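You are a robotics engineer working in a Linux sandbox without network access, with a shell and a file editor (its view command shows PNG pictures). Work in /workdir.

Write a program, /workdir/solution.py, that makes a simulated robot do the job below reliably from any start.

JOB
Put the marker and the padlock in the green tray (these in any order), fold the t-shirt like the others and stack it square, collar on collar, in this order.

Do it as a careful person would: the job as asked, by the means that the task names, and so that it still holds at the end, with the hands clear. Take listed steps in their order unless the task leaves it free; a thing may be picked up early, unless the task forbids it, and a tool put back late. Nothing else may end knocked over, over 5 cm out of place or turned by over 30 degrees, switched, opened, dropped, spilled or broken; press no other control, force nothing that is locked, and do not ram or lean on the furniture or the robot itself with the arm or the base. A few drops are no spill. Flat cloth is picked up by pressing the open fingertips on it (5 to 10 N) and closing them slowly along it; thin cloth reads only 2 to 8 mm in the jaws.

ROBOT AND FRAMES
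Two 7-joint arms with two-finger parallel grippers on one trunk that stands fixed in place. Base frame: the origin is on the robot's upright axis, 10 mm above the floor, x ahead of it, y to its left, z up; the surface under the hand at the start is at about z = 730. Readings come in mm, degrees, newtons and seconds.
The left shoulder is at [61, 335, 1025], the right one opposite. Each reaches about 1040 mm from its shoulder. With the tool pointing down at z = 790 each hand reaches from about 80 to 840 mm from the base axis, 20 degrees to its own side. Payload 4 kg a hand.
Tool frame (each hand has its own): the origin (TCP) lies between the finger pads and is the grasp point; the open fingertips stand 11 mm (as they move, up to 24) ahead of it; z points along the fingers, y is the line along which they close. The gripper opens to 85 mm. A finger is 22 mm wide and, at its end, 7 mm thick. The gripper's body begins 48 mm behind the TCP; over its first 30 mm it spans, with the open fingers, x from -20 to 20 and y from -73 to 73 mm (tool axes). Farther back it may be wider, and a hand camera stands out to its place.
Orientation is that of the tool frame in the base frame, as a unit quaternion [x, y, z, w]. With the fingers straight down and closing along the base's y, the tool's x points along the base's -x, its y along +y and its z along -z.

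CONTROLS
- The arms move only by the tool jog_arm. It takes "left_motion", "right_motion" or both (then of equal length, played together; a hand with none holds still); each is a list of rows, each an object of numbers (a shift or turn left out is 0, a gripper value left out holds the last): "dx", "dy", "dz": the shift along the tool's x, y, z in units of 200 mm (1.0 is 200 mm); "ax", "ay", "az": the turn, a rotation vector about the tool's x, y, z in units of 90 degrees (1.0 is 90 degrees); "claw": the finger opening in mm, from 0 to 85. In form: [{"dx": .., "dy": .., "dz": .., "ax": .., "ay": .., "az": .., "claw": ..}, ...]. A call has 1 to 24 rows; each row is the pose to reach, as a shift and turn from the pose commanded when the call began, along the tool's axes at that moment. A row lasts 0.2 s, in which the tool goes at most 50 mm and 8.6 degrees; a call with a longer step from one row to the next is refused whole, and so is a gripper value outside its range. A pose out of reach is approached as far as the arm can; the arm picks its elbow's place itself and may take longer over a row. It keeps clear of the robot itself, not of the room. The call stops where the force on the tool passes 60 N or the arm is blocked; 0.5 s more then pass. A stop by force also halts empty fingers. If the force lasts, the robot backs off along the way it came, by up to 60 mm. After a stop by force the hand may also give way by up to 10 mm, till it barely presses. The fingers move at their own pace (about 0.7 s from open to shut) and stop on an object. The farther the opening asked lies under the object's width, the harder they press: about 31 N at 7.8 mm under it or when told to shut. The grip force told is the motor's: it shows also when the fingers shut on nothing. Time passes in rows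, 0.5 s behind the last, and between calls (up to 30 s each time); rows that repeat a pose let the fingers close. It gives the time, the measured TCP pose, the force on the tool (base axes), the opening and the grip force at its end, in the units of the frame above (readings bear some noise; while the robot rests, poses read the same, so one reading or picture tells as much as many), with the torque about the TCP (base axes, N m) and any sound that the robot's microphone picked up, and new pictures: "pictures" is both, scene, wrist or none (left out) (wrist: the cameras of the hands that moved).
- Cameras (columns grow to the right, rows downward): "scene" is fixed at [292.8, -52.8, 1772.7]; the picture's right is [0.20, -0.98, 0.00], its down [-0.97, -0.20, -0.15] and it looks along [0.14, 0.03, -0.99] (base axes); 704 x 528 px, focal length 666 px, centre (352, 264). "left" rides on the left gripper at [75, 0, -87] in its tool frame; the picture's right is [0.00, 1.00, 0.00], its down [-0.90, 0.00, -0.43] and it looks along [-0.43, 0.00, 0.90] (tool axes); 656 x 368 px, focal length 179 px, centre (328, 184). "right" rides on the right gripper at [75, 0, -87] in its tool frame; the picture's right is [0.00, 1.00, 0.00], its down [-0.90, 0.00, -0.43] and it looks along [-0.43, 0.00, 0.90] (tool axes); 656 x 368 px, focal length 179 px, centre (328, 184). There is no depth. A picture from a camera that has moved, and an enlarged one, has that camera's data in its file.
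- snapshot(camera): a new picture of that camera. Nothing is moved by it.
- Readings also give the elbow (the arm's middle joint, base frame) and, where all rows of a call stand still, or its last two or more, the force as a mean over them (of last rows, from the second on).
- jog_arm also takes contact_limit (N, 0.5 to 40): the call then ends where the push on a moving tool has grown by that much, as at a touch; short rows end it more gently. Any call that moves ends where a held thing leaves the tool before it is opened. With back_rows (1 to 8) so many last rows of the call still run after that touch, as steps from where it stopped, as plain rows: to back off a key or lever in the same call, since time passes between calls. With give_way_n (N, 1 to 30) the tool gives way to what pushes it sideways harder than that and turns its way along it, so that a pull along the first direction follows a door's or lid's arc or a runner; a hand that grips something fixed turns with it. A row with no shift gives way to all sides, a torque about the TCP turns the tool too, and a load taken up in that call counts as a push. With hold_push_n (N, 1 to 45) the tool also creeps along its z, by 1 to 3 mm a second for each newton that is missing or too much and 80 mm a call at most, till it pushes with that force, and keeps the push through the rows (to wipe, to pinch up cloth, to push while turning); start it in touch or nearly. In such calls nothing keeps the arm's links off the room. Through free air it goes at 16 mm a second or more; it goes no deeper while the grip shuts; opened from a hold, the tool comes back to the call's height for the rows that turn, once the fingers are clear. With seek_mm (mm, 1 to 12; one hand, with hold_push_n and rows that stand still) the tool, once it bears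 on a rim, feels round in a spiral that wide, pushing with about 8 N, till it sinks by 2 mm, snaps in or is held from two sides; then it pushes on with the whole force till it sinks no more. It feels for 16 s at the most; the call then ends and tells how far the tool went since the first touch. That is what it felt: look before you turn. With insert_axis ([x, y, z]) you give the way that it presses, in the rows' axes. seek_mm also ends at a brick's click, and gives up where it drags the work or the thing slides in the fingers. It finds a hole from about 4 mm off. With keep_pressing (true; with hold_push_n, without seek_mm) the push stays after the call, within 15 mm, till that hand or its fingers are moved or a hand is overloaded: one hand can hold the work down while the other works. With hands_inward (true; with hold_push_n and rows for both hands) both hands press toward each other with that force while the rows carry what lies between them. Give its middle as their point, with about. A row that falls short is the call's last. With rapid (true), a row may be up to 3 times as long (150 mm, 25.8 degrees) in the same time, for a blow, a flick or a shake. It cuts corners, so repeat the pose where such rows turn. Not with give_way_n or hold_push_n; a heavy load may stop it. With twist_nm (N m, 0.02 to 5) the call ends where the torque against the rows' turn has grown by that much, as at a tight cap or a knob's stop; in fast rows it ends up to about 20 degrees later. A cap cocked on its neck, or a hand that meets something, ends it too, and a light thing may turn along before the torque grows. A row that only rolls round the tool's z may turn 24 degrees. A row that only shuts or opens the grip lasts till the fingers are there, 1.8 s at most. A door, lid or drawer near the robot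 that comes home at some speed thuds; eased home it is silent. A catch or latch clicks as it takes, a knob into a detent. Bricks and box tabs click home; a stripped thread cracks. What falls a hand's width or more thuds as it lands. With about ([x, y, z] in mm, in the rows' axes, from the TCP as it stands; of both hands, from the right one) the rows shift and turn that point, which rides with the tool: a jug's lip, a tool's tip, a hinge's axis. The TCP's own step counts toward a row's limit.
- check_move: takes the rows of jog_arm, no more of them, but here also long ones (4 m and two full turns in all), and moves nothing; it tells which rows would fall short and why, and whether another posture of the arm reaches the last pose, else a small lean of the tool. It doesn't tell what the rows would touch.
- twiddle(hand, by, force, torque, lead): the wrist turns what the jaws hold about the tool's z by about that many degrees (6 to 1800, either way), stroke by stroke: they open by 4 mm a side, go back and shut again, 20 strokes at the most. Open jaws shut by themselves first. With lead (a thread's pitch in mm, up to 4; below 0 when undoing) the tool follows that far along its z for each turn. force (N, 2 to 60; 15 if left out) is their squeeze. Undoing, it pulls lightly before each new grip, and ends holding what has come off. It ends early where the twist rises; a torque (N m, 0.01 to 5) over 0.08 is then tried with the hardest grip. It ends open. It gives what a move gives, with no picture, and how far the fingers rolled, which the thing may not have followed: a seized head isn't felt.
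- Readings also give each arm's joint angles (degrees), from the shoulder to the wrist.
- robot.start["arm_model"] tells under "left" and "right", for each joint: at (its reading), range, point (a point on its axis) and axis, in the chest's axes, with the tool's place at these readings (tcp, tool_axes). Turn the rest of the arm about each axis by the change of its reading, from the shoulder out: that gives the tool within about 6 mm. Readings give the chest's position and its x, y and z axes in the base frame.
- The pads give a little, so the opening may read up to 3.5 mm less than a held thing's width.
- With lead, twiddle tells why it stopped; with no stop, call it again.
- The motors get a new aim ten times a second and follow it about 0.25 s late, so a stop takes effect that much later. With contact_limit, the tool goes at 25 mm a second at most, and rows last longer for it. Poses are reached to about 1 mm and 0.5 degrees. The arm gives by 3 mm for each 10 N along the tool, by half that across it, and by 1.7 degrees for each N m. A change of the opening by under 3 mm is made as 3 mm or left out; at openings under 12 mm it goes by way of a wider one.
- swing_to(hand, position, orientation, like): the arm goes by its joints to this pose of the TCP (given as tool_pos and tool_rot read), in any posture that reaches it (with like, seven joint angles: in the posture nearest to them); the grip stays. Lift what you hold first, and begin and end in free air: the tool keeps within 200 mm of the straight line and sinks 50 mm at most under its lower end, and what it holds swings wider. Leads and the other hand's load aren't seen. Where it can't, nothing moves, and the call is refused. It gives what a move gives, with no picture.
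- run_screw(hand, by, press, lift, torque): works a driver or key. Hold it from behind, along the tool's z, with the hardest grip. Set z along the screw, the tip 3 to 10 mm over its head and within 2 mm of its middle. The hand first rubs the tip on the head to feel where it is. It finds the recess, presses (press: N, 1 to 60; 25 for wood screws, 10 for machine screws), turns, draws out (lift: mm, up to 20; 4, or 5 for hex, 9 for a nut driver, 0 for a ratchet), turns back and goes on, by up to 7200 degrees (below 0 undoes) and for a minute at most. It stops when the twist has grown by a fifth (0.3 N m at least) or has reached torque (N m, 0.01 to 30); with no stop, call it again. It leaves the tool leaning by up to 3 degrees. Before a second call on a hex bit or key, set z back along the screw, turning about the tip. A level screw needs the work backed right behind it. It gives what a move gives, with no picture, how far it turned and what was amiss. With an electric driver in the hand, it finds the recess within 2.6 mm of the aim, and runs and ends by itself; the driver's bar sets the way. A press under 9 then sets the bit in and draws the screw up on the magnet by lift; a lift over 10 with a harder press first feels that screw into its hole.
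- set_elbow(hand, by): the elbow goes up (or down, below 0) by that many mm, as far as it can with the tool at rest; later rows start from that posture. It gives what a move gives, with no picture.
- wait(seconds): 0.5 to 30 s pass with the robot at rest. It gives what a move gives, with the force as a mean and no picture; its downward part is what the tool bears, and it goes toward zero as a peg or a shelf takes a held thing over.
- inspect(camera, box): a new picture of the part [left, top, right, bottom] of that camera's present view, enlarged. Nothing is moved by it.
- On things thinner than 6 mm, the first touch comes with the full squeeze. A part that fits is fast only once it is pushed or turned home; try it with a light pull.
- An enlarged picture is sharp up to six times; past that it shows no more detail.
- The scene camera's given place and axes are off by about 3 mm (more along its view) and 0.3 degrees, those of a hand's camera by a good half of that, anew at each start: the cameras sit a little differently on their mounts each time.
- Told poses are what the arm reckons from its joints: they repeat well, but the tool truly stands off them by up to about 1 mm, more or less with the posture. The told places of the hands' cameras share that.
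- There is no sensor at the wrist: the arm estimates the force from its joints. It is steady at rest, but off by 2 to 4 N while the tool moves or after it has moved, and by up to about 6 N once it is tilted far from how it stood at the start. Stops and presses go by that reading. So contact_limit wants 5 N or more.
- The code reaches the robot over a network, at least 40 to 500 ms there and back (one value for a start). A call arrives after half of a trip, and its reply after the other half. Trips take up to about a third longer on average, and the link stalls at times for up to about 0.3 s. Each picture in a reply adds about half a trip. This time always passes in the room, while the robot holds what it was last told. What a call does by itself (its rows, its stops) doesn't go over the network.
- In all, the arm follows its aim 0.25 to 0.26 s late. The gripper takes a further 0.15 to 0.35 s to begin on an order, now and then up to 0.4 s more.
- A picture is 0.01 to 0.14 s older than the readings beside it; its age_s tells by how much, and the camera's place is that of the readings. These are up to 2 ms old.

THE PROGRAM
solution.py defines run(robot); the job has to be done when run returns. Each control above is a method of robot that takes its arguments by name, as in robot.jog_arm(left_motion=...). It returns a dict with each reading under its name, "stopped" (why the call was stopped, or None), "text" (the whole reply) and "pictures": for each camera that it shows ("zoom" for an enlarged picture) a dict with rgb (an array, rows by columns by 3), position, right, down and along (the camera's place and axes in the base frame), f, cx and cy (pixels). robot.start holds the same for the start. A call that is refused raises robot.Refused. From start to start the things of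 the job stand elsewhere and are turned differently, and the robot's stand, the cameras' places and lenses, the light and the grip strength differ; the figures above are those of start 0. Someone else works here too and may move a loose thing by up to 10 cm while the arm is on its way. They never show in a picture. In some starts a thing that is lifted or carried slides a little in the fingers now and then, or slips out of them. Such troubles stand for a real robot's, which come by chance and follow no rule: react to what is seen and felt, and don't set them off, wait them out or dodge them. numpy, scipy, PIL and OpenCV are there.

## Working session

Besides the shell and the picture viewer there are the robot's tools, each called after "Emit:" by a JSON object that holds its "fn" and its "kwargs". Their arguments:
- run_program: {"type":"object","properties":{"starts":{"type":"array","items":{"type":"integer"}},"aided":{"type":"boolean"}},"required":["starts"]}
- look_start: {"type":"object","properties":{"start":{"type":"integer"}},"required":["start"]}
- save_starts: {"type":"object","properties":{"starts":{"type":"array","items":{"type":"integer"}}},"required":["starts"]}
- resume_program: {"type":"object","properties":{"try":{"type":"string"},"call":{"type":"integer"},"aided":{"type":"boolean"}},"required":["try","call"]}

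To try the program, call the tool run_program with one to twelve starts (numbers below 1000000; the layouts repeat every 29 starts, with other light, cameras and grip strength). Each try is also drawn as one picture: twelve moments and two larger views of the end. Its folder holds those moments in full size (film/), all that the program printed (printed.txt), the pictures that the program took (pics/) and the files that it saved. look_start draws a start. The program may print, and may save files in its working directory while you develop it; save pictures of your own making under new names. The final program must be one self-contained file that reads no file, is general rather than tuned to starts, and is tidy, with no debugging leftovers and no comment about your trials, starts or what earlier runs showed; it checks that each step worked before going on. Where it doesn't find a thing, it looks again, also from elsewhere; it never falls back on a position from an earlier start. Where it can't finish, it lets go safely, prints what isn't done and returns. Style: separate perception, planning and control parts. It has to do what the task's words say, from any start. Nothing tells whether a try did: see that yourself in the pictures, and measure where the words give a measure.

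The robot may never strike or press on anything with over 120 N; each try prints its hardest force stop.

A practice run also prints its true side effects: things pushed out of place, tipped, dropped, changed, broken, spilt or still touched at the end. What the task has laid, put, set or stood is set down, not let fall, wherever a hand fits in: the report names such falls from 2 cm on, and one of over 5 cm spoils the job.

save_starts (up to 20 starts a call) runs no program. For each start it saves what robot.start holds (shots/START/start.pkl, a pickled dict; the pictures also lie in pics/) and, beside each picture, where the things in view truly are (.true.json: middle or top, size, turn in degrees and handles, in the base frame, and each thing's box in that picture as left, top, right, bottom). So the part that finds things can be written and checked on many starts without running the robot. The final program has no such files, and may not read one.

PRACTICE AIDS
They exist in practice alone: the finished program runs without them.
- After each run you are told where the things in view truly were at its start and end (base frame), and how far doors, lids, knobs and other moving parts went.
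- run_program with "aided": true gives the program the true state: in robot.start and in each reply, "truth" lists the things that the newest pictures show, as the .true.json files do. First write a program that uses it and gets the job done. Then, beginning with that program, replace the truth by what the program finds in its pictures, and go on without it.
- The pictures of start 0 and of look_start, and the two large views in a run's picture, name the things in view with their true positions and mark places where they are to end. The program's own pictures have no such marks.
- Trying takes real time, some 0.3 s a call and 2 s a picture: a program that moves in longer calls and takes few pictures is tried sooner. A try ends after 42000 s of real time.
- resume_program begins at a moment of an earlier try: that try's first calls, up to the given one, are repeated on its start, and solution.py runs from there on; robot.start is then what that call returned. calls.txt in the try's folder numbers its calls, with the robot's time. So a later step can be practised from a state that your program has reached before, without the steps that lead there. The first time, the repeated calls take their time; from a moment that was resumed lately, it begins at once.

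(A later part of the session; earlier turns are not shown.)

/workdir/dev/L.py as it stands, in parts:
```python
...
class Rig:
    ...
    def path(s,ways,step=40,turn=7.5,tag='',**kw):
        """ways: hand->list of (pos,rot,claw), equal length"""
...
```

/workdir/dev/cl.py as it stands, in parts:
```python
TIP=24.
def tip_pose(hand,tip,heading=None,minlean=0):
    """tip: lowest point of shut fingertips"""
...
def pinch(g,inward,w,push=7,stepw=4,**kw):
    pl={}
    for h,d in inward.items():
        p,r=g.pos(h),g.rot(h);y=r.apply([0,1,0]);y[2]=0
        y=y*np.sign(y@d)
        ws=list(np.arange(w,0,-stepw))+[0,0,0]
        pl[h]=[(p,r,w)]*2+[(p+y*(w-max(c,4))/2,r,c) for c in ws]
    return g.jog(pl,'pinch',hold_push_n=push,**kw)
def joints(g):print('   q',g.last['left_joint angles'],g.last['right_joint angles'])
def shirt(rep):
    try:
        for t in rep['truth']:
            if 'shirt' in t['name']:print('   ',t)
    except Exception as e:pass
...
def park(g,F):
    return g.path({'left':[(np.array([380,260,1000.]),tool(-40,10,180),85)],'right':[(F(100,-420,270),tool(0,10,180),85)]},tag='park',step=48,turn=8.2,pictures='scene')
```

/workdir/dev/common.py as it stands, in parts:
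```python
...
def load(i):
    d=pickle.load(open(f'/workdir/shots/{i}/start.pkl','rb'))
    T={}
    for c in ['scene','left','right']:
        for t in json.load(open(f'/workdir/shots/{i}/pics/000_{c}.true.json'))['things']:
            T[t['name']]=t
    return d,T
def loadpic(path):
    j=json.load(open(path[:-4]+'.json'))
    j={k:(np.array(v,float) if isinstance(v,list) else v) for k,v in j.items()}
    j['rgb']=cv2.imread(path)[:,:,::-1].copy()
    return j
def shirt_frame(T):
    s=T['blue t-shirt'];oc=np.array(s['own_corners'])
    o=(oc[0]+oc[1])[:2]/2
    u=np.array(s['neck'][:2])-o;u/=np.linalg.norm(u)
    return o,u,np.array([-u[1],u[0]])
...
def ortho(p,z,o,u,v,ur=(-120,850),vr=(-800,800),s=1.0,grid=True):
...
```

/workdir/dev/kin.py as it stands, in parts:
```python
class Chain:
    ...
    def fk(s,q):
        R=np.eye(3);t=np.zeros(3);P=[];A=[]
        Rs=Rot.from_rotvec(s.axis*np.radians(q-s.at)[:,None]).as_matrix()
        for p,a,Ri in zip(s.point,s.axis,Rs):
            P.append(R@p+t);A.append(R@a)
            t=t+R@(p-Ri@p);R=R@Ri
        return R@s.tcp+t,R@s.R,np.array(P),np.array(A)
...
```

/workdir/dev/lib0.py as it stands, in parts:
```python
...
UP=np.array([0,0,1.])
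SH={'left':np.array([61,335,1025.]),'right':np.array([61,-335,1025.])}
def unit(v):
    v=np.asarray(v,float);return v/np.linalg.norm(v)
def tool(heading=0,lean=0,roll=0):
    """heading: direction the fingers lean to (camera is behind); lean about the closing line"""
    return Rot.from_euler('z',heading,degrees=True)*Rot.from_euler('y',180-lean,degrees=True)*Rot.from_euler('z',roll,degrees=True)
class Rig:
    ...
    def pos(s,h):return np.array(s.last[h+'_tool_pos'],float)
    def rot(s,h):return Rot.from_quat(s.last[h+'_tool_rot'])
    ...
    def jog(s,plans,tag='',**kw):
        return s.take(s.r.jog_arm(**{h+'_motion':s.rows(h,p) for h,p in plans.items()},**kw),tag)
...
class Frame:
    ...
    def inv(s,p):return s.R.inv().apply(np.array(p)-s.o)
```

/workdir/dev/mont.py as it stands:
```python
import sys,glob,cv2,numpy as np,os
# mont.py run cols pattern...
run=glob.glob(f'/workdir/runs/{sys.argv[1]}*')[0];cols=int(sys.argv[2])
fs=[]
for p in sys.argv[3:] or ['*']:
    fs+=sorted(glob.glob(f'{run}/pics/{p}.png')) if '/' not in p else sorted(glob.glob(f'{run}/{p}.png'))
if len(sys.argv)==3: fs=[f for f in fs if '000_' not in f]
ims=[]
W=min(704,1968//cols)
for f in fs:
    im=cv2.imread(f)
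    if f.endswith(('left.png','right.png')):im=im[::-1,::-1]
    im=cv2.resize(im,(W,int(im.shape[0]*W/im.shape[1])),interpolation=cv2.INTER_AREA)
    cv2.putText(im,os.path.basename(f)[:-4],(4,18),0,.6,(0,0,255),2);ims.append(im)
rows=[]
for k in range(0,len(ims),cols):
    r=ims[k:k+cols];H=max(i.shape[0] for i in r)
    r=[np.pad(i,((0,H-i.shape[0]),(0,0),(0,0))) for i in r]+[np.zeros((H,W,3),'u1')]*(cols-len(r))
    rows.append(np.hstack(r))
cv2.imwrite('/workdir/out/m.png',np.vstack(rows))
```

View /workdir/out/m.png

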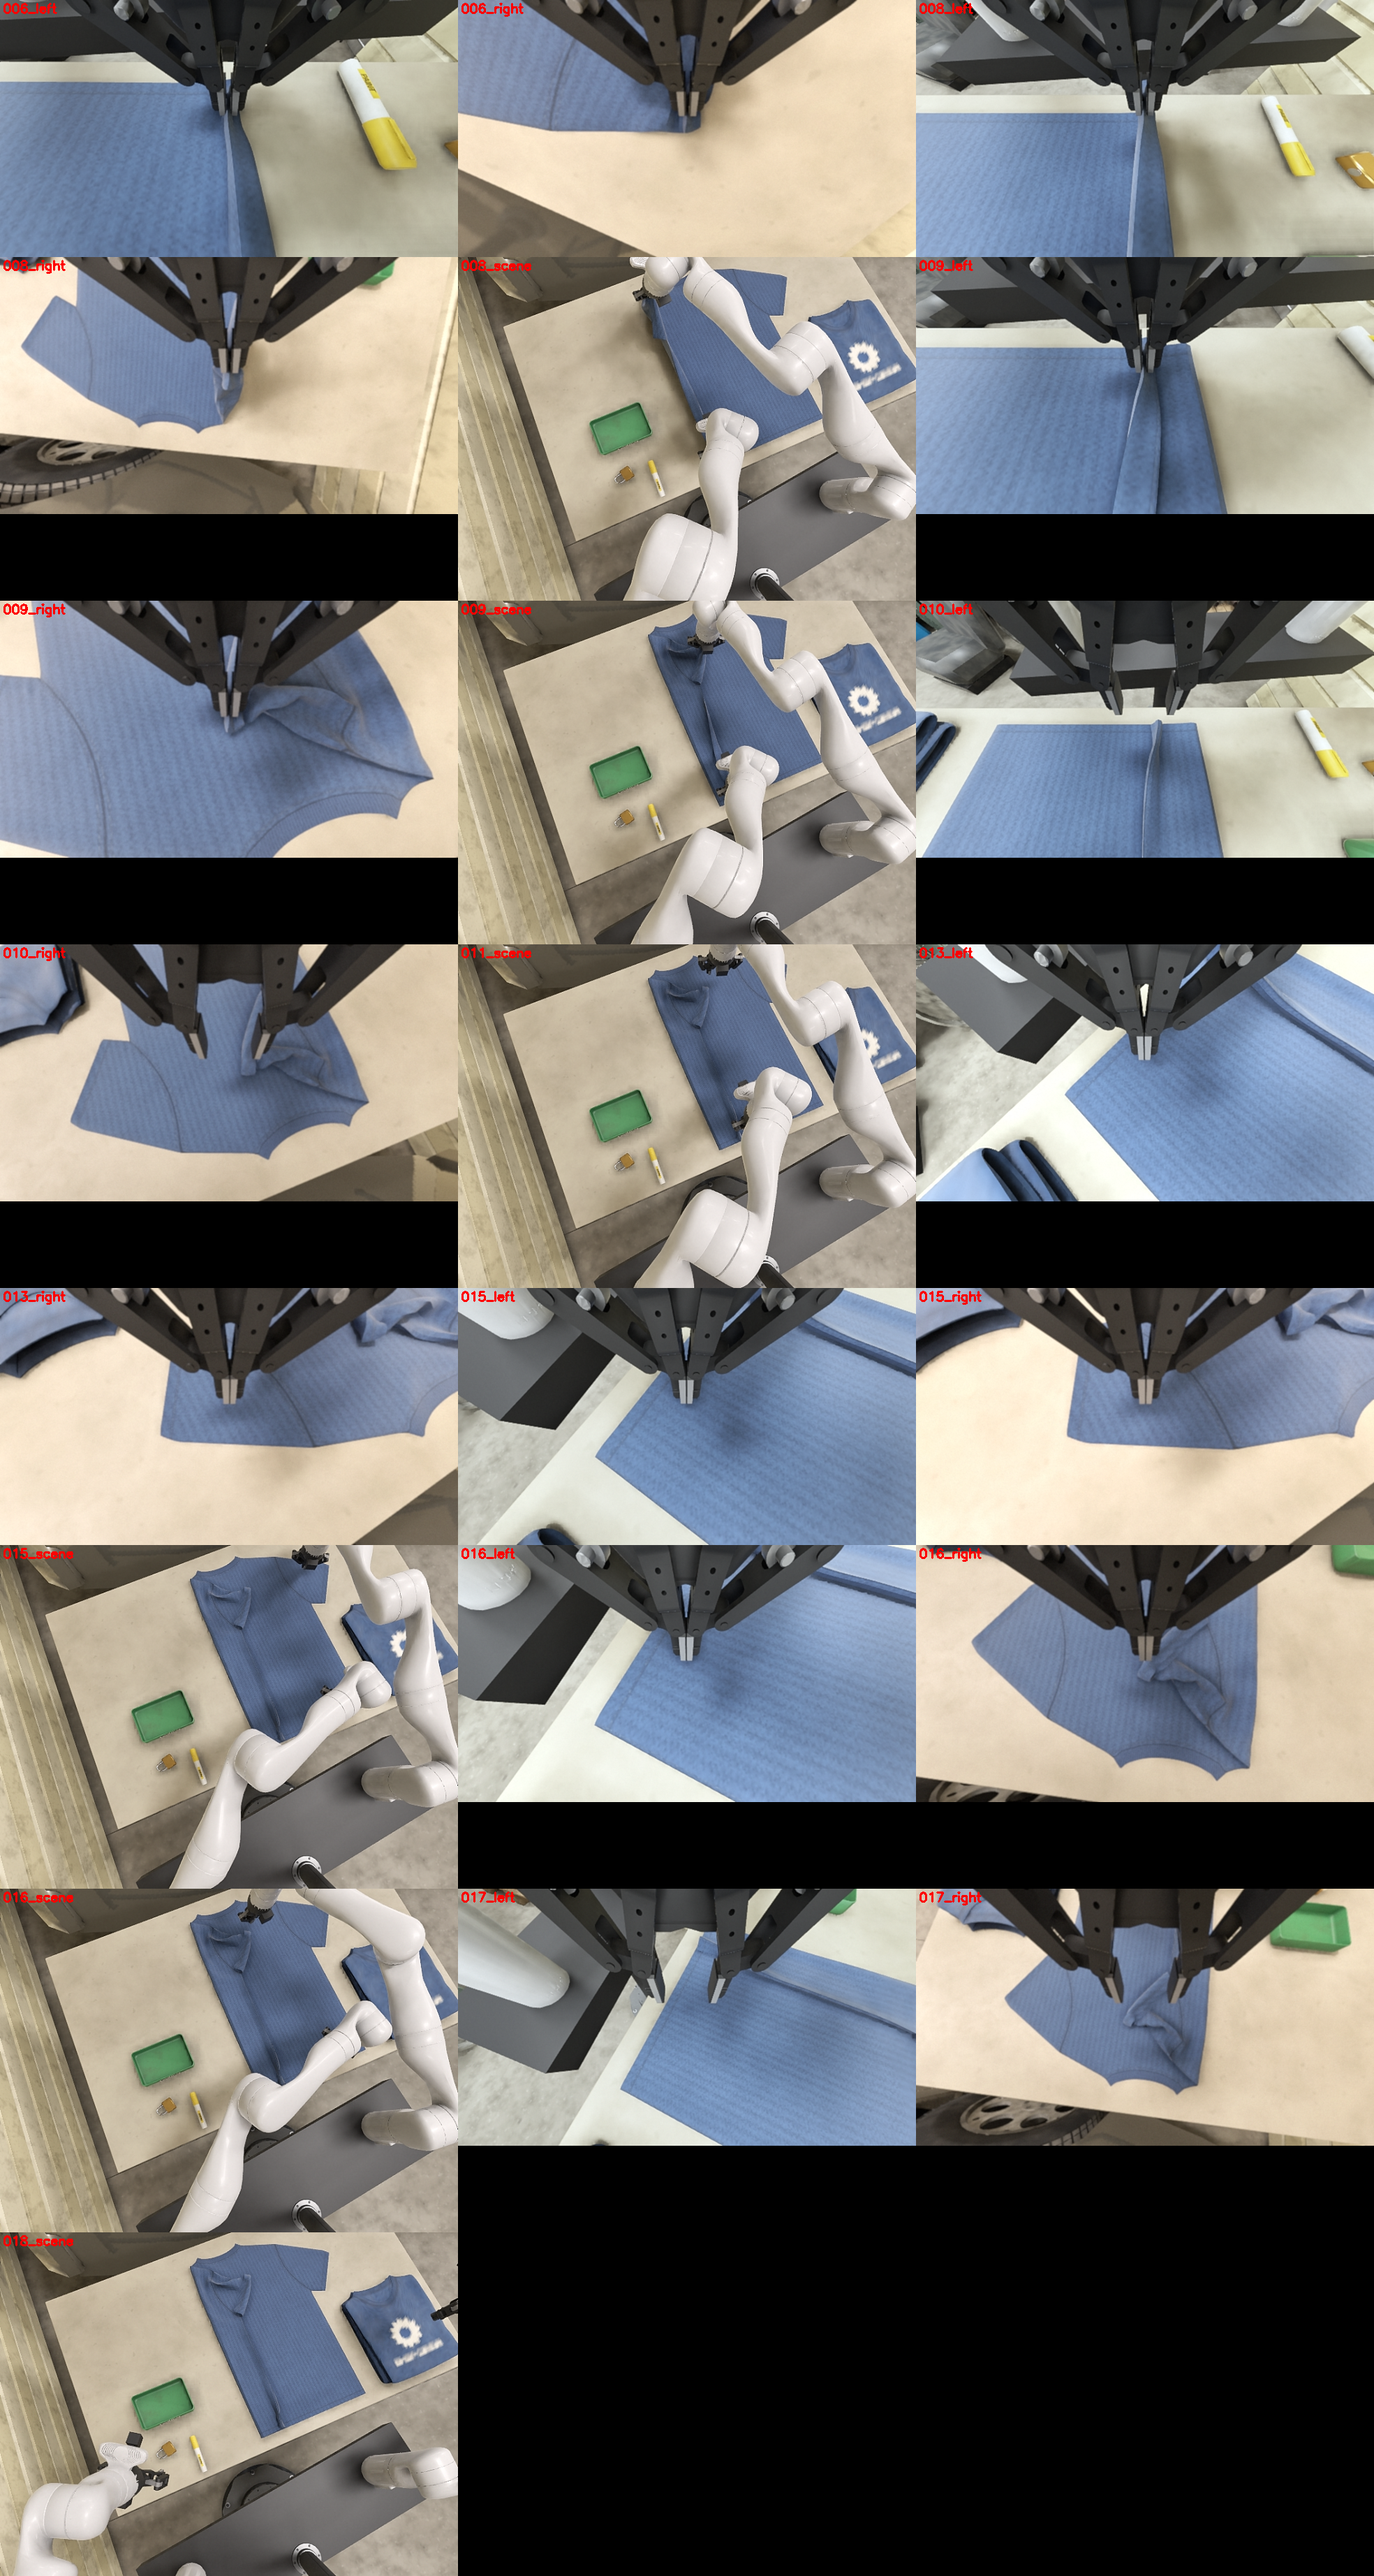

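```bash
cd /workdir; cat > dev/ov.py <<'E'
import sys,glob,re
sys.path.insert(0,'/workdir/dev')
from common import *
# ov.py run "u0,u1,v0,v1,scale,h" pics...
run=glob.glob(f'/workdir/runs/{sys.argv[1]}*')[0]
st=int(re.search(r'start(\d+)',run).group(1))%29
d,T=load(st);o,u,v=shirt_frame(T)
a=list(map(float,sys.argv[2].split(',')))
ims=[]
for p in sys.argv[3:]:
    for f in sorted(glob.glob(f'{run}/pics/{p}.png')):
        ims.append(ortho(loadpic(f),T['green tray']['foot_top_z'][0]+a[5],o,u,v,a[0:2],a[2:4],a[4]))
cv2.imwrite('/workdir/out/o.png',np.hstack(ims)[:,:,::-1])
E
python3 dev/ov.py 005 -50,750,-400,250,1,4 018_scene 017_right; cd dev; cat lib0.py kin.py cl.py > L.py; python3 - <<'E'
from common import *
from L import *
np.set_printoptions(precision=0,suppress=True,linewidth=200)
d,T=load(18)
for ql,qr in [([53.6, 66.6, -40.2, 52.1, 44.8, 59.6, -36.6],[-9.4, 70.3, 12.9, 31.4, -6.9, 64.7, -20.5]),([55.7, 75.2, -46.1, 37.3, 46.8, 70.8, -11.3],[-11.7, 72.8, -62.1, 36.3, 62.9, 72.7, -19.1])]:
    S=[]
    for h,q in(('left',ql),('right',qr)):
        t,R,P,A=Chain(d,h).fk(np.array(q));print(h,t,P[[1,3,5]].tolist())
        K=[P[0],P[1],P[3],P[5],P[6],t]
        S.append([np.linspace(a,b,40) for a,b in zip(K,K[1:])])
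    print(np.array([[np.linalg.norm(a[:,None]-b[None],axis=2).min() for b in S[1]] for a in S[0]]))
E
```

```text
left [ 343. -340.  801.] [[64.21260934664446, 333.2640797435012, 1024.8], [293.63938398008816, 24.704162344965198, 1195.6984957415386], [309.56072721115305, -275.14080561038486, 1102.2057142152262]]
right [ 815. -527.  805.] [[59.046524769735576, -335.20769064955044, 1024.8], [450.25267441754147, -400.1549092623902, 1165.3125543347282], [748.1759934922884, -480.12109669611834, 1104.088786076646]]
[[ 660.  668.  841. 1066. 1105.]
 [ 462.  407.  454.  685.  765.]
 [ 269.  100.  199.  484.  551.]
 [ 262.  100.  199.  476.  497.]
 [ 269.  181.  272.  481.  489.]]
left [ 345. -346.  770.] [[64.32565658782221, 333.10392472719707, 1024.8], [294.56042840519274, -0.8403514054584775, 1136.742579116388], [331.97453517937817, -307.38066353325127, 1077.2903725465849]]
right [ 833. -306.  855.] [[58.834205193576004, -335.1691632571595, 1024.7999999999997], [450.04491504275734, -419.7112154260451, 1154.6201079806067], [744.6137736267355, -309.61878924506453, 1151.6872154962207]]
[[660. 668. 856. 944. 970.]
 [424. 381. 447. 546. 603.]
 [280.  90. 180. 419. 468.]
 [276.  90. 180. 419. 457.]
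 [279. 203. 283. 458. 461.]]
```

View /workdir/out/o.png

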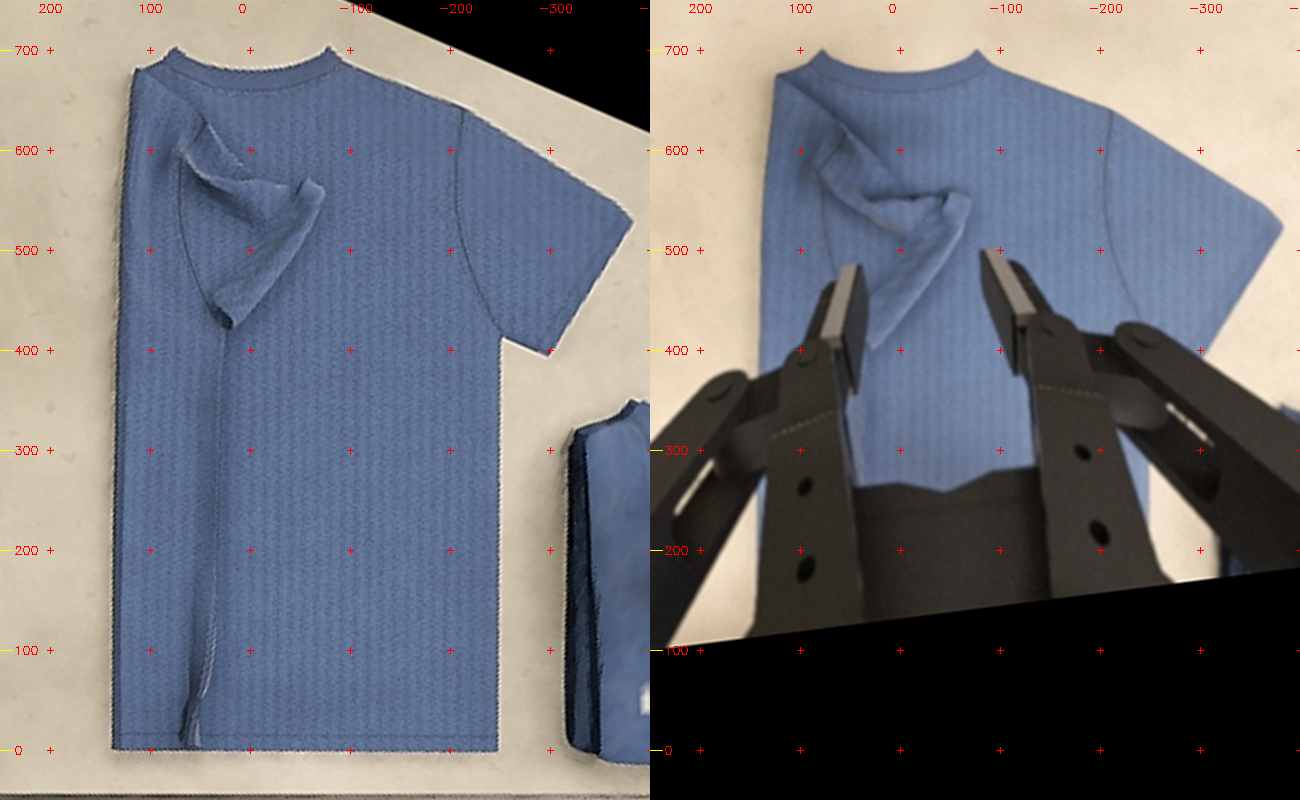

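```bash
cd /workdir; cat >> dev/cl.py <<'E'
def tip_of(g,h):return g.pos(h)+TIP*g.rot(h).apply(UP)
def aim(hand,tip,r,span=712):
    d=tip-SH[hand];z=r.apply(UP);ax=unit(np.cross(z,d))
    full=np.degrees(np.arccos(z@unit(d)))
    for a in np.arange(0,full,.5):
        q=Rot.from_rotvec(ax*a,degrees=True)*r
        if np.linalg.norm(d-333.5*q.apply(UP))<=span:break
    return tip-TIP*q.apply(UP),q
def Rz(a):return Rot.from_euler('z',a,degrees=True)
def tee(rep):return [t for t in rep['truth'] if t['name']=='blue t-shirt'][0]
E
cat > dev/e3.py <<'E'
def run(robot):
    g=Rig(robot)
    F=Frame((308,-200.5),-5.4,735)
    H=('left','right')
    w=40
    pts={'left':(30,139-10),'right':(640,123-10)}
    hd={'left':F.yaw,'right':F.yaw+8}
    g.path({h:[(*tip_pose(h,F(*pts[h],z),hd[h]),w) for z in(70,12)] for h in pts},tag='down',pictures='wrist')
    pinch(g,{h:F.R.apply([0,-1,0]) for h in H},w,stepw=8,pictures='wrist');joints(g)
    t0={h:tip_of(g,h) for h in H};r0={h:g.rot(h) for h in H}
    print({h:F.inv(t0[h]) for h in H})
    psi=-14
    span=t0['right']-t0['left']
    top=F(100,320,290)
    ways={h:[] for h in H}
    N=14
    for i in range(1,N+1):
        s=i/N
        p=t0['left']+(top-t0['left'])*np.array([s**1.5,s**1.5,1-(1-s)**1.5])
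        for h,t in(('left',p),('right',p+Rz(psi*s**1.5).apply(span))):
            ways[h].append((*aim(h,t,Rz(psi*s)*r0[h]),None))
    rep=g.path(ways,tag='lift',pictures='both');shirt(rep);joints(g)
    oc=np.array(tee(rep)['own_corners']);print([F.inv(c).round() for c in oc])
    d=oc[3]-oc[0];yaw=np.degrees(np.arctan2(d[1],d[0]))+np.degrees(np.arctan2(113,550))
    print('flap yaw',yaw-F.yaw,np.linalg.norm(d))
    G=Frame(oc[0],yaw,735)
    t1={h:G.inv(tip_of(g,h)) for h in H};print(t1)
    r=286-30
    ways={h:[] for h in H}
    prof=[(107,r-15),(107-60,r-60),(107-130,r-135),(107-190,55),(107-225,25),(107-r,14)]
    for i,(v,z) in enumerate(prof):
        for h in H:
            tilt={'left':0,'right':35}[h]*(i+1)/len(prof)
            q=Rot.from_rotvec(G.R.apply([1,0,0])*tilt,degrees=True)*Rz(yaw-F.yaw)*r0[h]
            ways[h].append((*aim(h,G(F.inv(t0[h])[0],v,z+(h=='right')*8),q),None))
    g.path({h:x[:3] for h,x in ways.items()},step=25,tag='lay1',pictures='both')
    g.path({h:x[3:] for h,x in ways.items()},step=25,tag='lay2',pictures='both');joints(g)
    out=G.R.apply([0,-1,0])
    g.jog({h:[(g.pos(h)+out*a+UP*b,g.rot(h),25) for a,b in[(0,.5),(1,0),(3,0),(10,0),(20,0),(32,0),(45,2),(50,25),(50,60),(50,90)]] for h in pts},'release',pictures='wrist')
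    shirt(park(g,F))
E
cat dev/lib0.py dev/kin.py dev/cl.py dev/e3.py > solution.py; cat runs/005_start18/calls.txt | head -9
```

```text
1 10.1 s swing_to
2 17.4 s swing_to
3 20.8 s jog_arm
4 29.4 s jog_arm
5 32.3 s jog_arm
6 35.1 s jog_arm
7 38.3 s jog_arm
8 38.5 s snapshot
9 42.4 s jog_arm
```

Emit:
{"fn": "resume_program", "kwargs": {"try": "005_start18", "call": 8, "aided": true}}

```text
start 18: the program ran to its end; ended at 60 s after 7 calls; force stops 0; side effects: none; picture: runs/006_start18/film.png
truly, at the start (base frame, mm): marker middle [376.0, 141.0, 745.0], turned -8.0 degrees; finds top [575.0, 166.0, 739.0], turned -95.0 degrees; padlock middle [433.0, 232.0, 743.0], turned 7.0 degrees; blue t-shirt middle [673.0, -235.0, 737.0], its own corners (two of the hem, then the upper outer ends) [[285.0, -448.0, 737.0], [331.0, 47.0, 737.0], [888.0, 109.0, 737.0], [821.0, -612.0, 736.0]], the middle of its top edge [985.0, -264.0, 737.0], 100% lying open; green tray middle [575.0, 166.0, 750.0], turned -95.0 degrees
truly, at the end (base frame, mm): marker middle [376.0, 141.0, 745.0], turned -8.0 degrees; finds top [575.0, 166.0, 739.0], turned -95.0 degrees; padlock middle [433.0, 232.0, 743.0], turned 7.0 degrees; blue t-shirt middle [695.0, -195.0, 742.0], its own corners (two of the hem, then the upper outer ends) [[355.0, -61.0, 737.0], [341.0, -121.0, 740.0], [891.0, -193.0, 753.0], [821.0, -363.0, 736.0]], the middle of its top edge [988.0, -292.0, 737.0], 50% lying open; folded blue t-shirt middle [432.0, -670.0, 764.0], turned -94.0 degrees; folded blue t-shirt middle [449.0, -666.0, 744.0], turned -96.0 degrees; green tray middle [575.0, 166.0, 750.0], turned -95.0 degrees
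.3] F[ 1.   0.1 -0.6] w40.0 r [ 940.1 -148.6  773.5] F[-1.5 -0.9  1.1] w39.6 wall 295
2 pinch t=43.5 None l [348.7 -93.1 763.1] F[2.  1.8 7.4] w3.2 r [ 947.5 -166.5  766.1] F[-2.9 -1.3  3.7] w3.2 wall 330
   q [56.8, 46.9, 2.3, 92.8, -3.0, 40.1, -47.9] [15.1, 76.7, 9.4, 36.7, -0.4, 25.7, -13.8]
{'left': array([ 30.41936966, 110.60974175,   4.10043202]), 'right': array([649.31273726,  96.28965817,  13.2209503 ])}
3 lift t=47.0 None l [ 438.1  107.9 1045.8] F[0.7 0.  0.3] w3.2 r [ 994.8 -110.2 1043.5] F[-3.2  0.1 -0.1] w3.2 wall 375
    {'name': 'blue t-shirt', 'centre': [743.0, -56.0, 864.0], 'corners': [[362.0, -33.0, 737.0], [824.0, -336.0, 737.0], [1072.0, -120.0, 973.0], [416.0, 119.0, 1024.0]], 'top_z': 1037.0, 'own_corners': [[362.0, -33.0, 737.0], [405.0, 81.0, 950.0], [913.0, -117.0, 825.0], [836.0, -330.0, 736.0]], 'lies_open': 0.38, 'neck': [1046.0, -132.0, 897.0]}
   q [31.6, 18.4, 2.0, 84.2, -0.8, 77.7, -10.5] [22.4, 64.0, 20.8, 31.6, 1.9, 24.7, -31.9]
[array([ 38., 172.,   2.]), array([ 70., 289., 215.]), array([594., 140.,  90.]), array([538., -79.,   1.])]
flap yaw -15.060411849535685 559.3621367236077
{'left': array([ 21.90471832, 158.58531193, 286.80043225]), 'right': array([639.62020221, 157.13970428, 297.66569094])}
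4 lay1 t=50.2 None l [382.7 -65.8 879.7] F[0.9 0.3 0.3] w3.2 r [ 944.4 -283.3  881.5] F[-3.2 -0.1  2. ] w3.2 wall 416
5 lay2 t=52.7 None l [ 338.2 -183.4  773.8] F[-0.7 -0.3  0.7] w3.2 r [ 899.1 -405.7  770. ] F[-1.6 -0.5  1.4] w3.2 wall 454
   q [61.2, 52.8, -0.2, 75.8, 0.2, 50.8, -41.2] [-32.9, 78.5, -44.2, 65.4, 3.1, 0.1, 8.5]
6 release t=55.9 None l [ 320.6 -229.9  864.6] F[ 1.5 -1.2 -0.9] w25.2 r [ 881.7 -452.3  859. ] F[-3.1 -1.6  0.4] w25.2 wall 489
7 park t=59.8 None l [ 379.3  259.  1000.4] F[ 0.5 -1.8  0.4] w84.8 r [ 368.1 -628.8 1002.9] F[-2.1 -0.6 -0.1] w84.8 wall 492
    {'name': 'blue t-shirt', 'centre': [695.0, -195.0, 742.0], 'corners': [[311.0, -196.0, 739.0], [932.0, -407.0, 752.0], [1026.0, -188.0, 747.0], [400.0, 56.0, 750.0]], 'top_z': 763.0, 'own_corners': [[355.0, -61.0, 737.0], [341.0, -121.0, 740.0], [891.0, -193.0, 753.0], [821.0, -363.0, 736.0]], 'lies_open': 0.5, 'neck': [988.0, -292.0, 737.0]}
    {'name': 'folded blue t-shirt', 'centre': [432.0, -670.0, 764.0], 'size': [286.0, 372.0, 20.0], 'yaw': -94.0, 'tilt': 0, 'foot_top_z': [755.0, 774.0]}
    {'name': 'folded blue t-shirt', 'centre': [449.0, -666.0, 744.0], 'size': [286.0, 372.0, 20.0], 'yaw': -96.0, 'tilt': 0, 'foot_top_z': [732.0, 757.0]}
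```

```bash
cd /workdir; sed -i 's/W=min(704,1968\/\/cols)/W=min(704,int(os.environ.get("W",1500))\/\/cols)/' dev/mont.py; ls runs/006_start18/pics/*.png | xargs -n1 basename | tr '\n' ' '; cat runs/006_start18/calls.txt;  python3 dev/mont.py 006 4 '0[1-9]*_scene' '00[1-9]*_scene'; python3 dev/ov.py 006 -80,750,-300,320,1,12 $(ls runs/006_start18/pics/*scene.png | tail -1 | xargs basename | cut -d. -f1)
```

```text
013_scene.png 014_left.png 014_right.png 015_left.png 015_right.png 016_left.png 016_right.png 016_scene.png 017_left.png 017_right.png 017_scene.png 018_left.png 018_right.png 018_scene.png 019_left.png 019_right.png 020_scene.png 1 10.1 s swing_to
2 17.4 s swing_to
3 20.8 s jog_arm
4 29.4 s jog_arm
5 32.3 s jog_arm
6 35.1 s jog_arm
7 38.3 s jog_arm
8 38.5 s snapshot
9 40.8 s jog_arm
10 43.5 s jog_arm
11 47.0 s jog_arm
12 50.2 s jog_arm
13 52.7 s jog_arm
14 55.9 s jog_arm
15 59.8 s jog_arm
```

View /workdir/out/m.png

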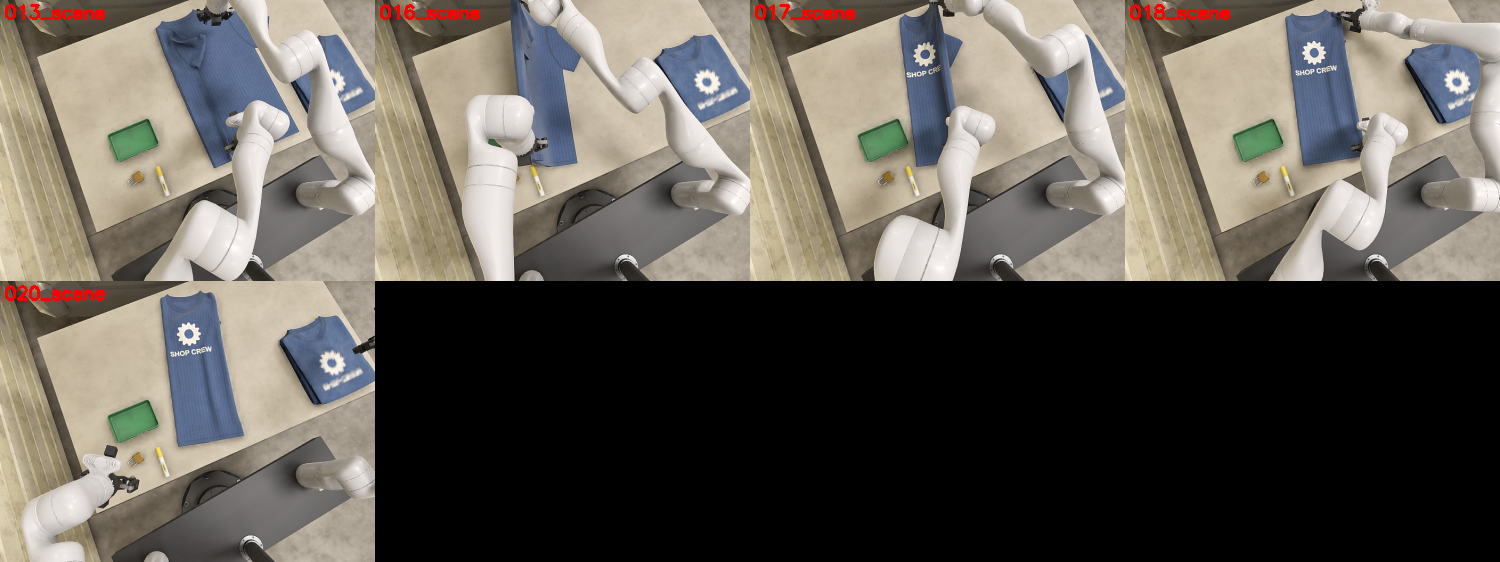

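View /workdir/out/o.png

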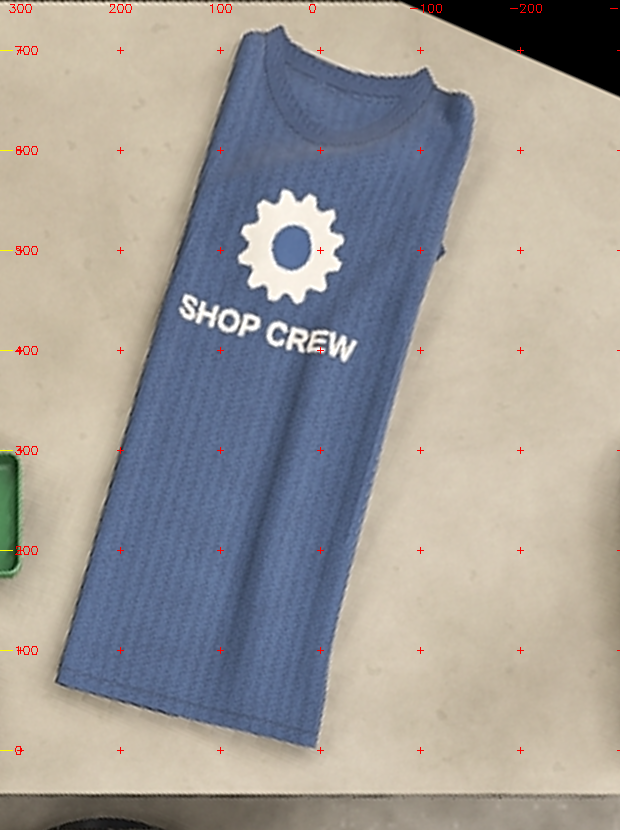

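```bash
cd /workdir; W=1800 python3 dev/mont.py 006 4 '01[5-9]_left' '01[5-9]_right' 'film/11*'
```

```text
(no output)
```

View /workdir/out/m.png

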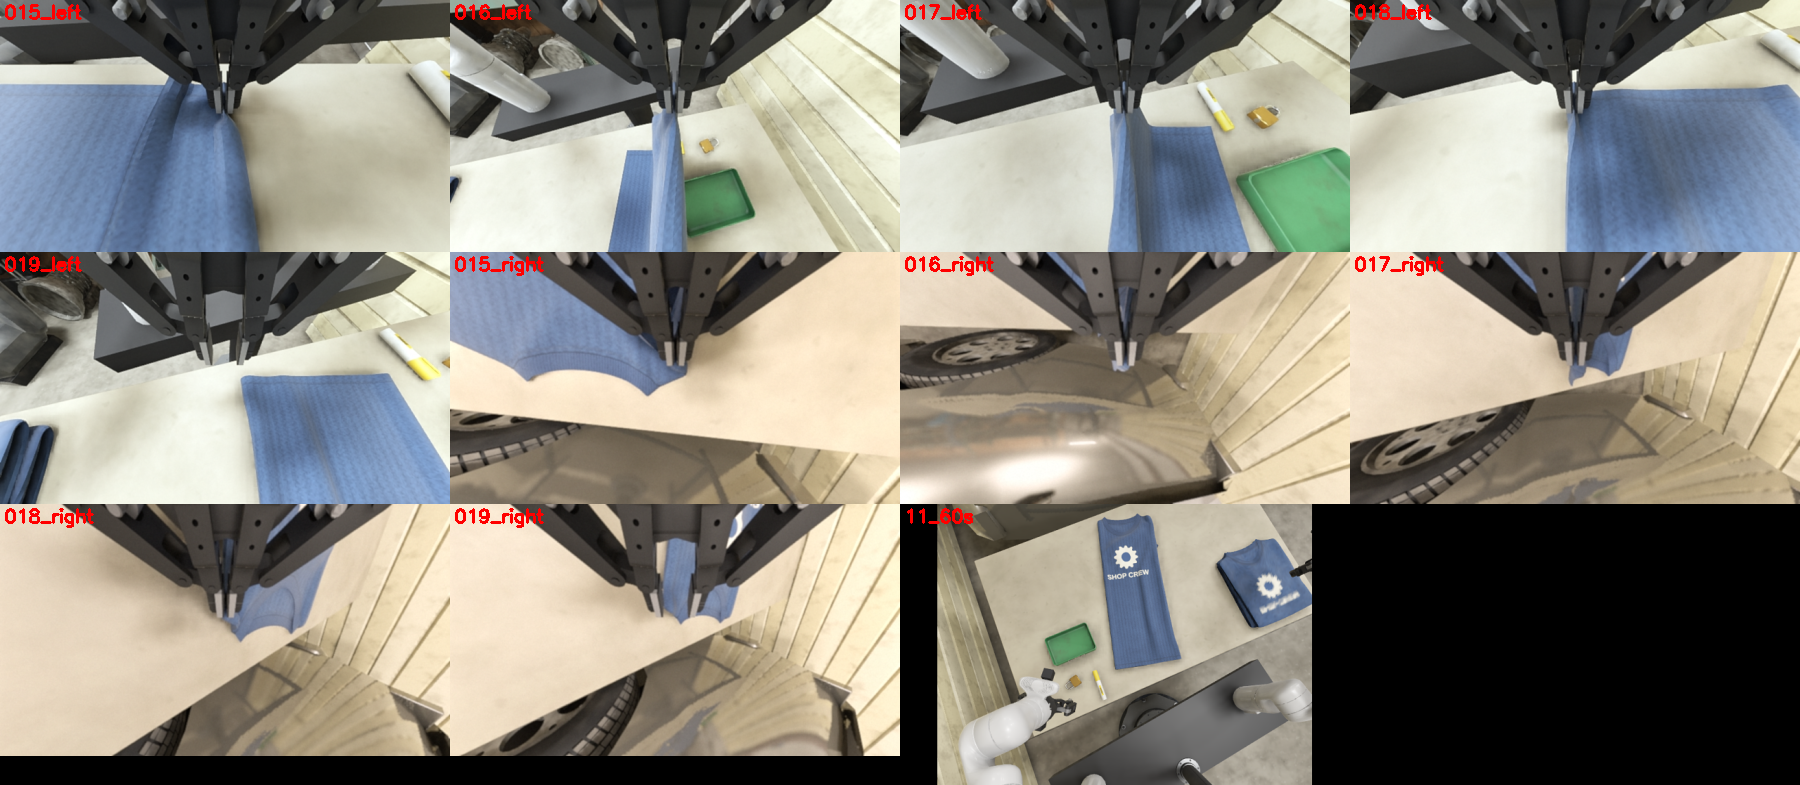

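```bash
cd /workdir; cat >> dev/cl.py <<'E'
def ease(s):return s*s*(3-2*s)
def lay_path(P,W,beta,L=348,extra=30,N=22,uf=-186+22):
    out=[]
    m=np.array([np.cos(np.radians(beta)),np.sin(np.radians(beta)),0])
    for i in range(N+1):
        s=i/N;s=.5*s+.5*ease(s)
        d=(L+extra)*(1-s)
        h=np.interp(d,[0,45,L+extra],[12,30,L+12])
        b=np.radians(beta)*min(1,(h-12)/150)
        e=np.array([np.cos(b)*np.sin(b),-np.cos(b)**2,np.sin(b)])
        M=np.array([uf,0,h])+m*d
        out.append((P(*(M-e*W/2)),P(*(M+e*W/2)),s))
    return out
def edge_rot(a,b,tilt):
    e=unit(a-b);x=unit(np.cross(e,UP))
    return Rot.from_matrix(np.c_[x,e,np.cross(x,e)])*Rot.from_euler('y',-tilt,degrees=True)
E
cat > dev/e4.py <<'E'
def run(robot):
    g=Rig(robot)
    F=Frame((308,-200.5),-5.4,735)
    H=('left','right')
    S=Frame(F(353,55),F.yaw-14.7,735);half=121
    P=Frame((432,-670),-4,774)
    w=56
    rl=tool(S.yaw-90,40,180);rr=tool(S.yaw-90,0,180)
    def pose(h,z):
        if h=='left':return S(0,half-28,z+7)-TIP*rl.apply(UP),rl
        return S(0,-half+15,z)-TIP*rr.apply(UP),rr
    g.path({h:[(*pose(h,z),w) for z in(120,14)] for h in H},tag='down',pictures='wrist')
    pinch(g,{h:S.R.apply([1,0,0]) for h in H},w,stepw=8,pictures='wrist');joints(g)
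    a,b=tip_of(g,'left'),tip_of(g,'right');W=np.linalg.norm(a-b);print(S.inv(a),S.inv(b),W)
    E0=edge_rot(a,b,0);rel={h:E0.inv()*g.rot(h) for h in H}
    def poses(seq):
        return {h:[(*aim(h,x[k],edge_rot(x[0],x[1],x[2]*(.6,1)[k])*rel[h],722),None) for x in seq] for k,h in enumerate(H)}
    for beta in range(0,25):
        lay=lay_path(P,W,beta)
        if max(np.linalg.norm(x[0]-SH['left']) for x in lay)<1040:break
    print('beta',beta)
    up=UP*430+S.R.apply([40,0,0])
    seq=[(a+up*ease(i/16),b+up*ease(i/16),0) for i in range(1,17)]
    g.path(poses(seq[:6]),step=48,tag='lift',pictures='both')
    shirt(g.path(poses(seq[6:]),step=48,tag='lift',pictures='both'));joints(g)
    a,b=a+up,b+up
    seq=[]
    for i in range(1,21):
        s=ease(i/20);p,q=a+(lay[0][0]-a)*s,b+(lay[0][1]-b)*s;e=unit(q-p);M=(p+q)/2
        seq.append((M-e*W/2,M+e*W/2,20*s))
    shirt(g.path(poses(seq),step=48,tag='carry',pictures='both'));joints(g)
    seq=[(p,q,20+25*s) for p,q,s in lay[1:]]
    shirt(g.path(poses(seq[:10]),step=48,tag='lay',pictures='both'));joints(g)
    shirt(g.path(poses(seq[10:]),step=48,tag='lay',pictures='both'));joints(g)
    out=P.R.apply([-1,0,0])
    g.jog({h:[(g.pos(h)+out*a+UP*b,g.rot(h),25) for a,b in[(0,.5),(1,0),(3,0),(10,2),(20,5),(32,10),(45,20),(50,45),(50,90)]] for h in H},'release',pictures='wrist')
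    shirt(g.path({'left':[(np.array([380,160,1000.]),tool(-40,10,180),85)],'right':[(P(60,0,240),tool(P.yaw,25,180),85)]},tag='park',step=48,turn=8.2,pictures='both'))
E
cat dev/lib0.py dev/kin.py dev/cl.py dev/e4.py > solution.py
```

```text
(no output)
```

Emit:
{"fn": "resume_program", "kwargs": {"try": "006_start18", "call": 15, "aided": true}}

```text
start 18: the program ran to its end; ended at 90 s after 9 calls; force stops 0; side effects: none; picture: runs/007_start18/film.png
truly, at the start (base frame, mm): marker middle [376.0, 141.0, 745.0], turned -8.0 degrees; finds top [575.0, 166.0, 739.0], turned -95.0 degrees; padlock middle [433.0, 232.0, 743.0], turned 7.0 degrees; blue t-shirt middle [673.0, -235.0, 737.0], its own corners (two of the hem, then the upper outer ends) [[285.0, -448.0, 737.0], [331.0, 47.0, 737.0], [888.0, 109.0, 737.0], [821.0, -612.0, 736.0]], the middle of its top edge [985.0, -264.0, 737.0], 100% lying open; green tray middle [575.0, 166.0, 750.0], turned -95.0 degrees
truly, at the end (base frame, mm): marker middle [376.0, 141.0, 745.0], turned -8.0 degrees; finds top [575.0, 166.0, 739.0], turned -95.0 degrees; padlock middle [433.0, 232.0, 743.0], turned 7.0 degrees; blue t-shirt middle [695.0, -195.0, 742.0], its own corners (two of the hem, then the upper outer ends) [[355.0, -61.0, 737.0], [341.0, -121.0, 740.0], [891.0, -193.0, 753.0], [821.0, -363.0, 736.0]], the middle of its top edge [988.0, -292.0, 737.0], 50% lying open; folded blue t-shirt middle [431.0, -670.0, 764.0], turned -94.0 degrees; folded blue t-shirt middle [449.0, -666.0, 744.0], turned -96.0 degrees; green tray middle [575.0, 166.0, 750.0], turned -95.0 degrees
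0, -195.0, 742.0], 'corners': [[311.0, -196.0, 739.0], [932.0, -407.0, 752.0], [1026.0, -188.0, 747.0], [400.0, 56.0, 750.0]], 'top_z': 763.0, 'own_corners': [[355.0, -61.0, 737.0], [341.0, -121.0, 740.0], [891.0, -193.0, 753.0], [821.0, -363.0, 736.0]], 'lies_open': 0.5, 'neck': [988.0, -292.0, 737.0]}
    {'name': 'folded blue t-shirt', 'centre': [432.0, -670.0, 764.0], 'size': [286.0, 372.0, 20.0], 'yaw': -94.0, 'tilt': 0, 'foot_top_z': [755.0, 774.0]}
    {'name': 'folded blue t-shirt', 'centre': [449.0, -666.0, 744.0], 'size': [286.0, 372.0, 20.0], 'yaw': -96.0, 'tilt': 0, 'foot_top_z': [732.0, 757.0]}
   q [66.2, 64.7, 10.5, 36.1, -25.2, 26.7, 41.9] [-54.9, 22.5, 0.6, 96.2, -34.9, 40.1, -7.6]
7 lay t=83.6 None l [ 268.  -542.4  802.8] F[ 0.1 -0.7  0.1] w48.0 r [ 243.8 -757.6  802.6] F[-0.6 -1.6 -1.2] w48.0 wall 247
    {'name': 'blue t-shirt', 'centre': [695.0, -195.0, 742.0], 'corners': [[311.0, -196.0, 739.0], [932.0, -407.0, 752.0], [1026.0, -188.0, 747.0], [400.0, 56.0, 750.0]], 'top_z': 763.0, 'own_corners': [[355.0, -61.0, 737.0], [341.0, -121.0, 740.0], [891.0, -193.0, 753.0], [821.0, -363.0, 736.0]], 'lies_open': 0.5, 'neck': [988.0, -292.0, 737.0]}
    {'name': 'folded blue t-shirt', 'centre': [431.0, -670.0, 764.0], 'size': [286.0, 372.0, 20.0], 'yaw': -94.0, 'tilt': 0, 'foot_top_z': [755.0, 774.0]}
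    {'name': 'folded blue t-shirt', 'centre': [449.0, -666.0, 744.0], 'size': [286.0, 372.0, 20.0], 'yaw': -96.0, 'tilt': 0, 'foot_top_z': [732.0, 757.0]}
   q [86.2, 71.1, 20.0, 49.4, -19.7, 14.6, 35.2] [-105.2, 46.8, -14.6, 116.1, -68.9, 37.3, 59.5]
8 release t=85.5 None l [ 262.6 -542.   803.4] F[ 0.  -1.4 -0.9] w24.8 r [ 234.9 -757.1  805. ] F[-2.2 -1.9  0.2] w24.8 wall 249
9 park t=89.4 None l [ 377.8  160.4 1000.6] F[1.5 0.5 0.3] w85.2 r [ 490.2 -673.  1014.3] F[-2.1 -2.8 -1.5] w84.8 wall 252
    {'name': 'blue t-shirt', 'centre': [695.0, -195.0, 742.0], 'corners': [[311.0, -196.0, 739.0], [932.0, -407.0, 752.0], [1026.0, -188.0, 747.0], [400.0, 56.0, 750.0]], 'top_z': 763.0, 'own_corners': [[355.0, -61.0, 737.0], [341.0, -121.0, 740.0], [891.0, -193.0, 753.0], [821.0, -363.0, 736.0]], 'lies_open': 0.5, 'neck': [988.0, -292.0, 737.0]}
    {'name': 'folded blue t-shirt', 'centre': [431.0, -670.0, 764.0], 'size': [286.0, 372.0, 20.0], 'yaw': -94.0, 'tilt': 0, 'foot_top_z': [755.0, 774.0]}
    {'name': 'folded blue t-shirt', 'centre': [449.0, -666.0, 744.0], 'size': [286.0, 372.0, 20.0], 'yaw': -96.0, 'tilt': 0, 'foot_top_z': [732.0, 757.0]}
```

```bash
cd /workdir; grep -v "'name'" runs/007_start18/printed.txt;  W=1500 python3 dev/mont.py 007 3 '02[2-3]*' 'film/0[2-4]*'; ls runs/007_start18/pics/*.png | xargs -n1 basename | tr '\n' ' '
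```

```text
1 down t=64.3 None l [694.5 -67.9 881.6] F[ 0.3 -0.1 -0.9] w56.0 r [ 628.6 -279.9  878.6] F[-2.8 -2.2  0.5] w56.0 wall 229
2 pinch t=66.3 None l [694.2 -74.9 873.6] F[1.3 0.3 0.5] w48.0 r [ 632.6 -280.9  870.2] F[-3.2 -0.4  0.7] w48.0 wall 231
   q [17.2, 82.8, -9.3, 1.2, -30.5, 95.3, 86.5] [12.3, 44.9, 14.2, 73.1, -10.9, 63.3, -107.6]
[ -7.53957938  92.6447133  120.07354106] [   5.02237393 -106.82197287  111.20023998] 200.0587339669025
beta 10
3 lift t=68.7 None l [ 704.1  -77.6 1009.7] F[-0.5 -1.8 -1.3] w48.0 r [ 644.2 -286.2 1006.8] F[-2.8 -0.8 -0.7] w48.0 wall 233
4 lift t=72.3 None l [ 718.6  -82.5 1295.8] F[ 0.6 -2.1 -0.1] w48.0 r [ 660.1 -296.5 1297.3] F[-1.1 -0.5  1. ] w48.0 wall 237
   q [12.3, 45.4, -15.3, 22.7, -34.8, 71.0, 74.5] [7.2, 30.6, 16.1, 22.7, -12.0, 101.5, -110.4]
5 carry t=77.3 None l [ 623.9 -500.1 1122.3] F[ 0.7 -1.6  1.4] w48.0 r [ 646.1 -711.9 1171.1] F[-1.3  2.3  1.5] w48.0 wall 241
   q [51.2, 67.5, -9.0, 24.5, -31.7, 11.2, 60.8] [-32.2, 42.9, 12.0, 24.4, -13.9, 90.0, -50.2]
6 lay t=80.4 None l [ 460.5 -520.3  964.8] F[-0.7  0.2 -0.7] w48.0 r [ 475.8 -731.1 1005.3] F[-2.6 -1.4 -0.1] w48.0 wall 244
   q [66.2, 64.7, 10.5, 36.1, -25.2, 26.7, 41.9] [-54.9, 22.5, 0.6, 96.2, -34.9, 40.1, -7.6]
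7 lay t=83.6 None l [ 268.  -542.4  802.8] F[ 0.1 -0.7  0.1] w48.0 r [ 243.8 -757.6  802.6] F[-0.6 -1.6 -1.2] w48.0 wall 247
   q [86.2, 71.1, 20.0, 49.4, -19.7, 14.6, 35.2] [-105.2, 46.8, -14.6, 116.1, -68.9, 37.3, 59.5]
8 release t=85.5 None l [ 262.6 -542.   803.4] F[ 0.  -1.4 -0.9] w24.8 r [ 234.9 -757.1  805. ] F[-2.2 -1.9  0.2] w24.8 wall 249
9 park t=89.4 None l [ 377.8  160.4 1000.6] F[1.5 0.5 0.3] w85.2 r [ 490.2 -673.  1014.3] F[-2.1 -2.8 -1.5] w84.8 wall 252
025_scene.png 026_left.png 026_right.png 027_left.png 027_right.png 029_left.png 029_right.png 029_scene.png 030_left.png 030_right.png 030_scene.png 031_left.png 031_right.png 031_scene.png 032_left.png 032_right.png 032_scene.png 033_left.png 033_right.png 033_scene.png 034_left.png 034_right.png 035_left.png 035_right.png 035_scene.png 
```

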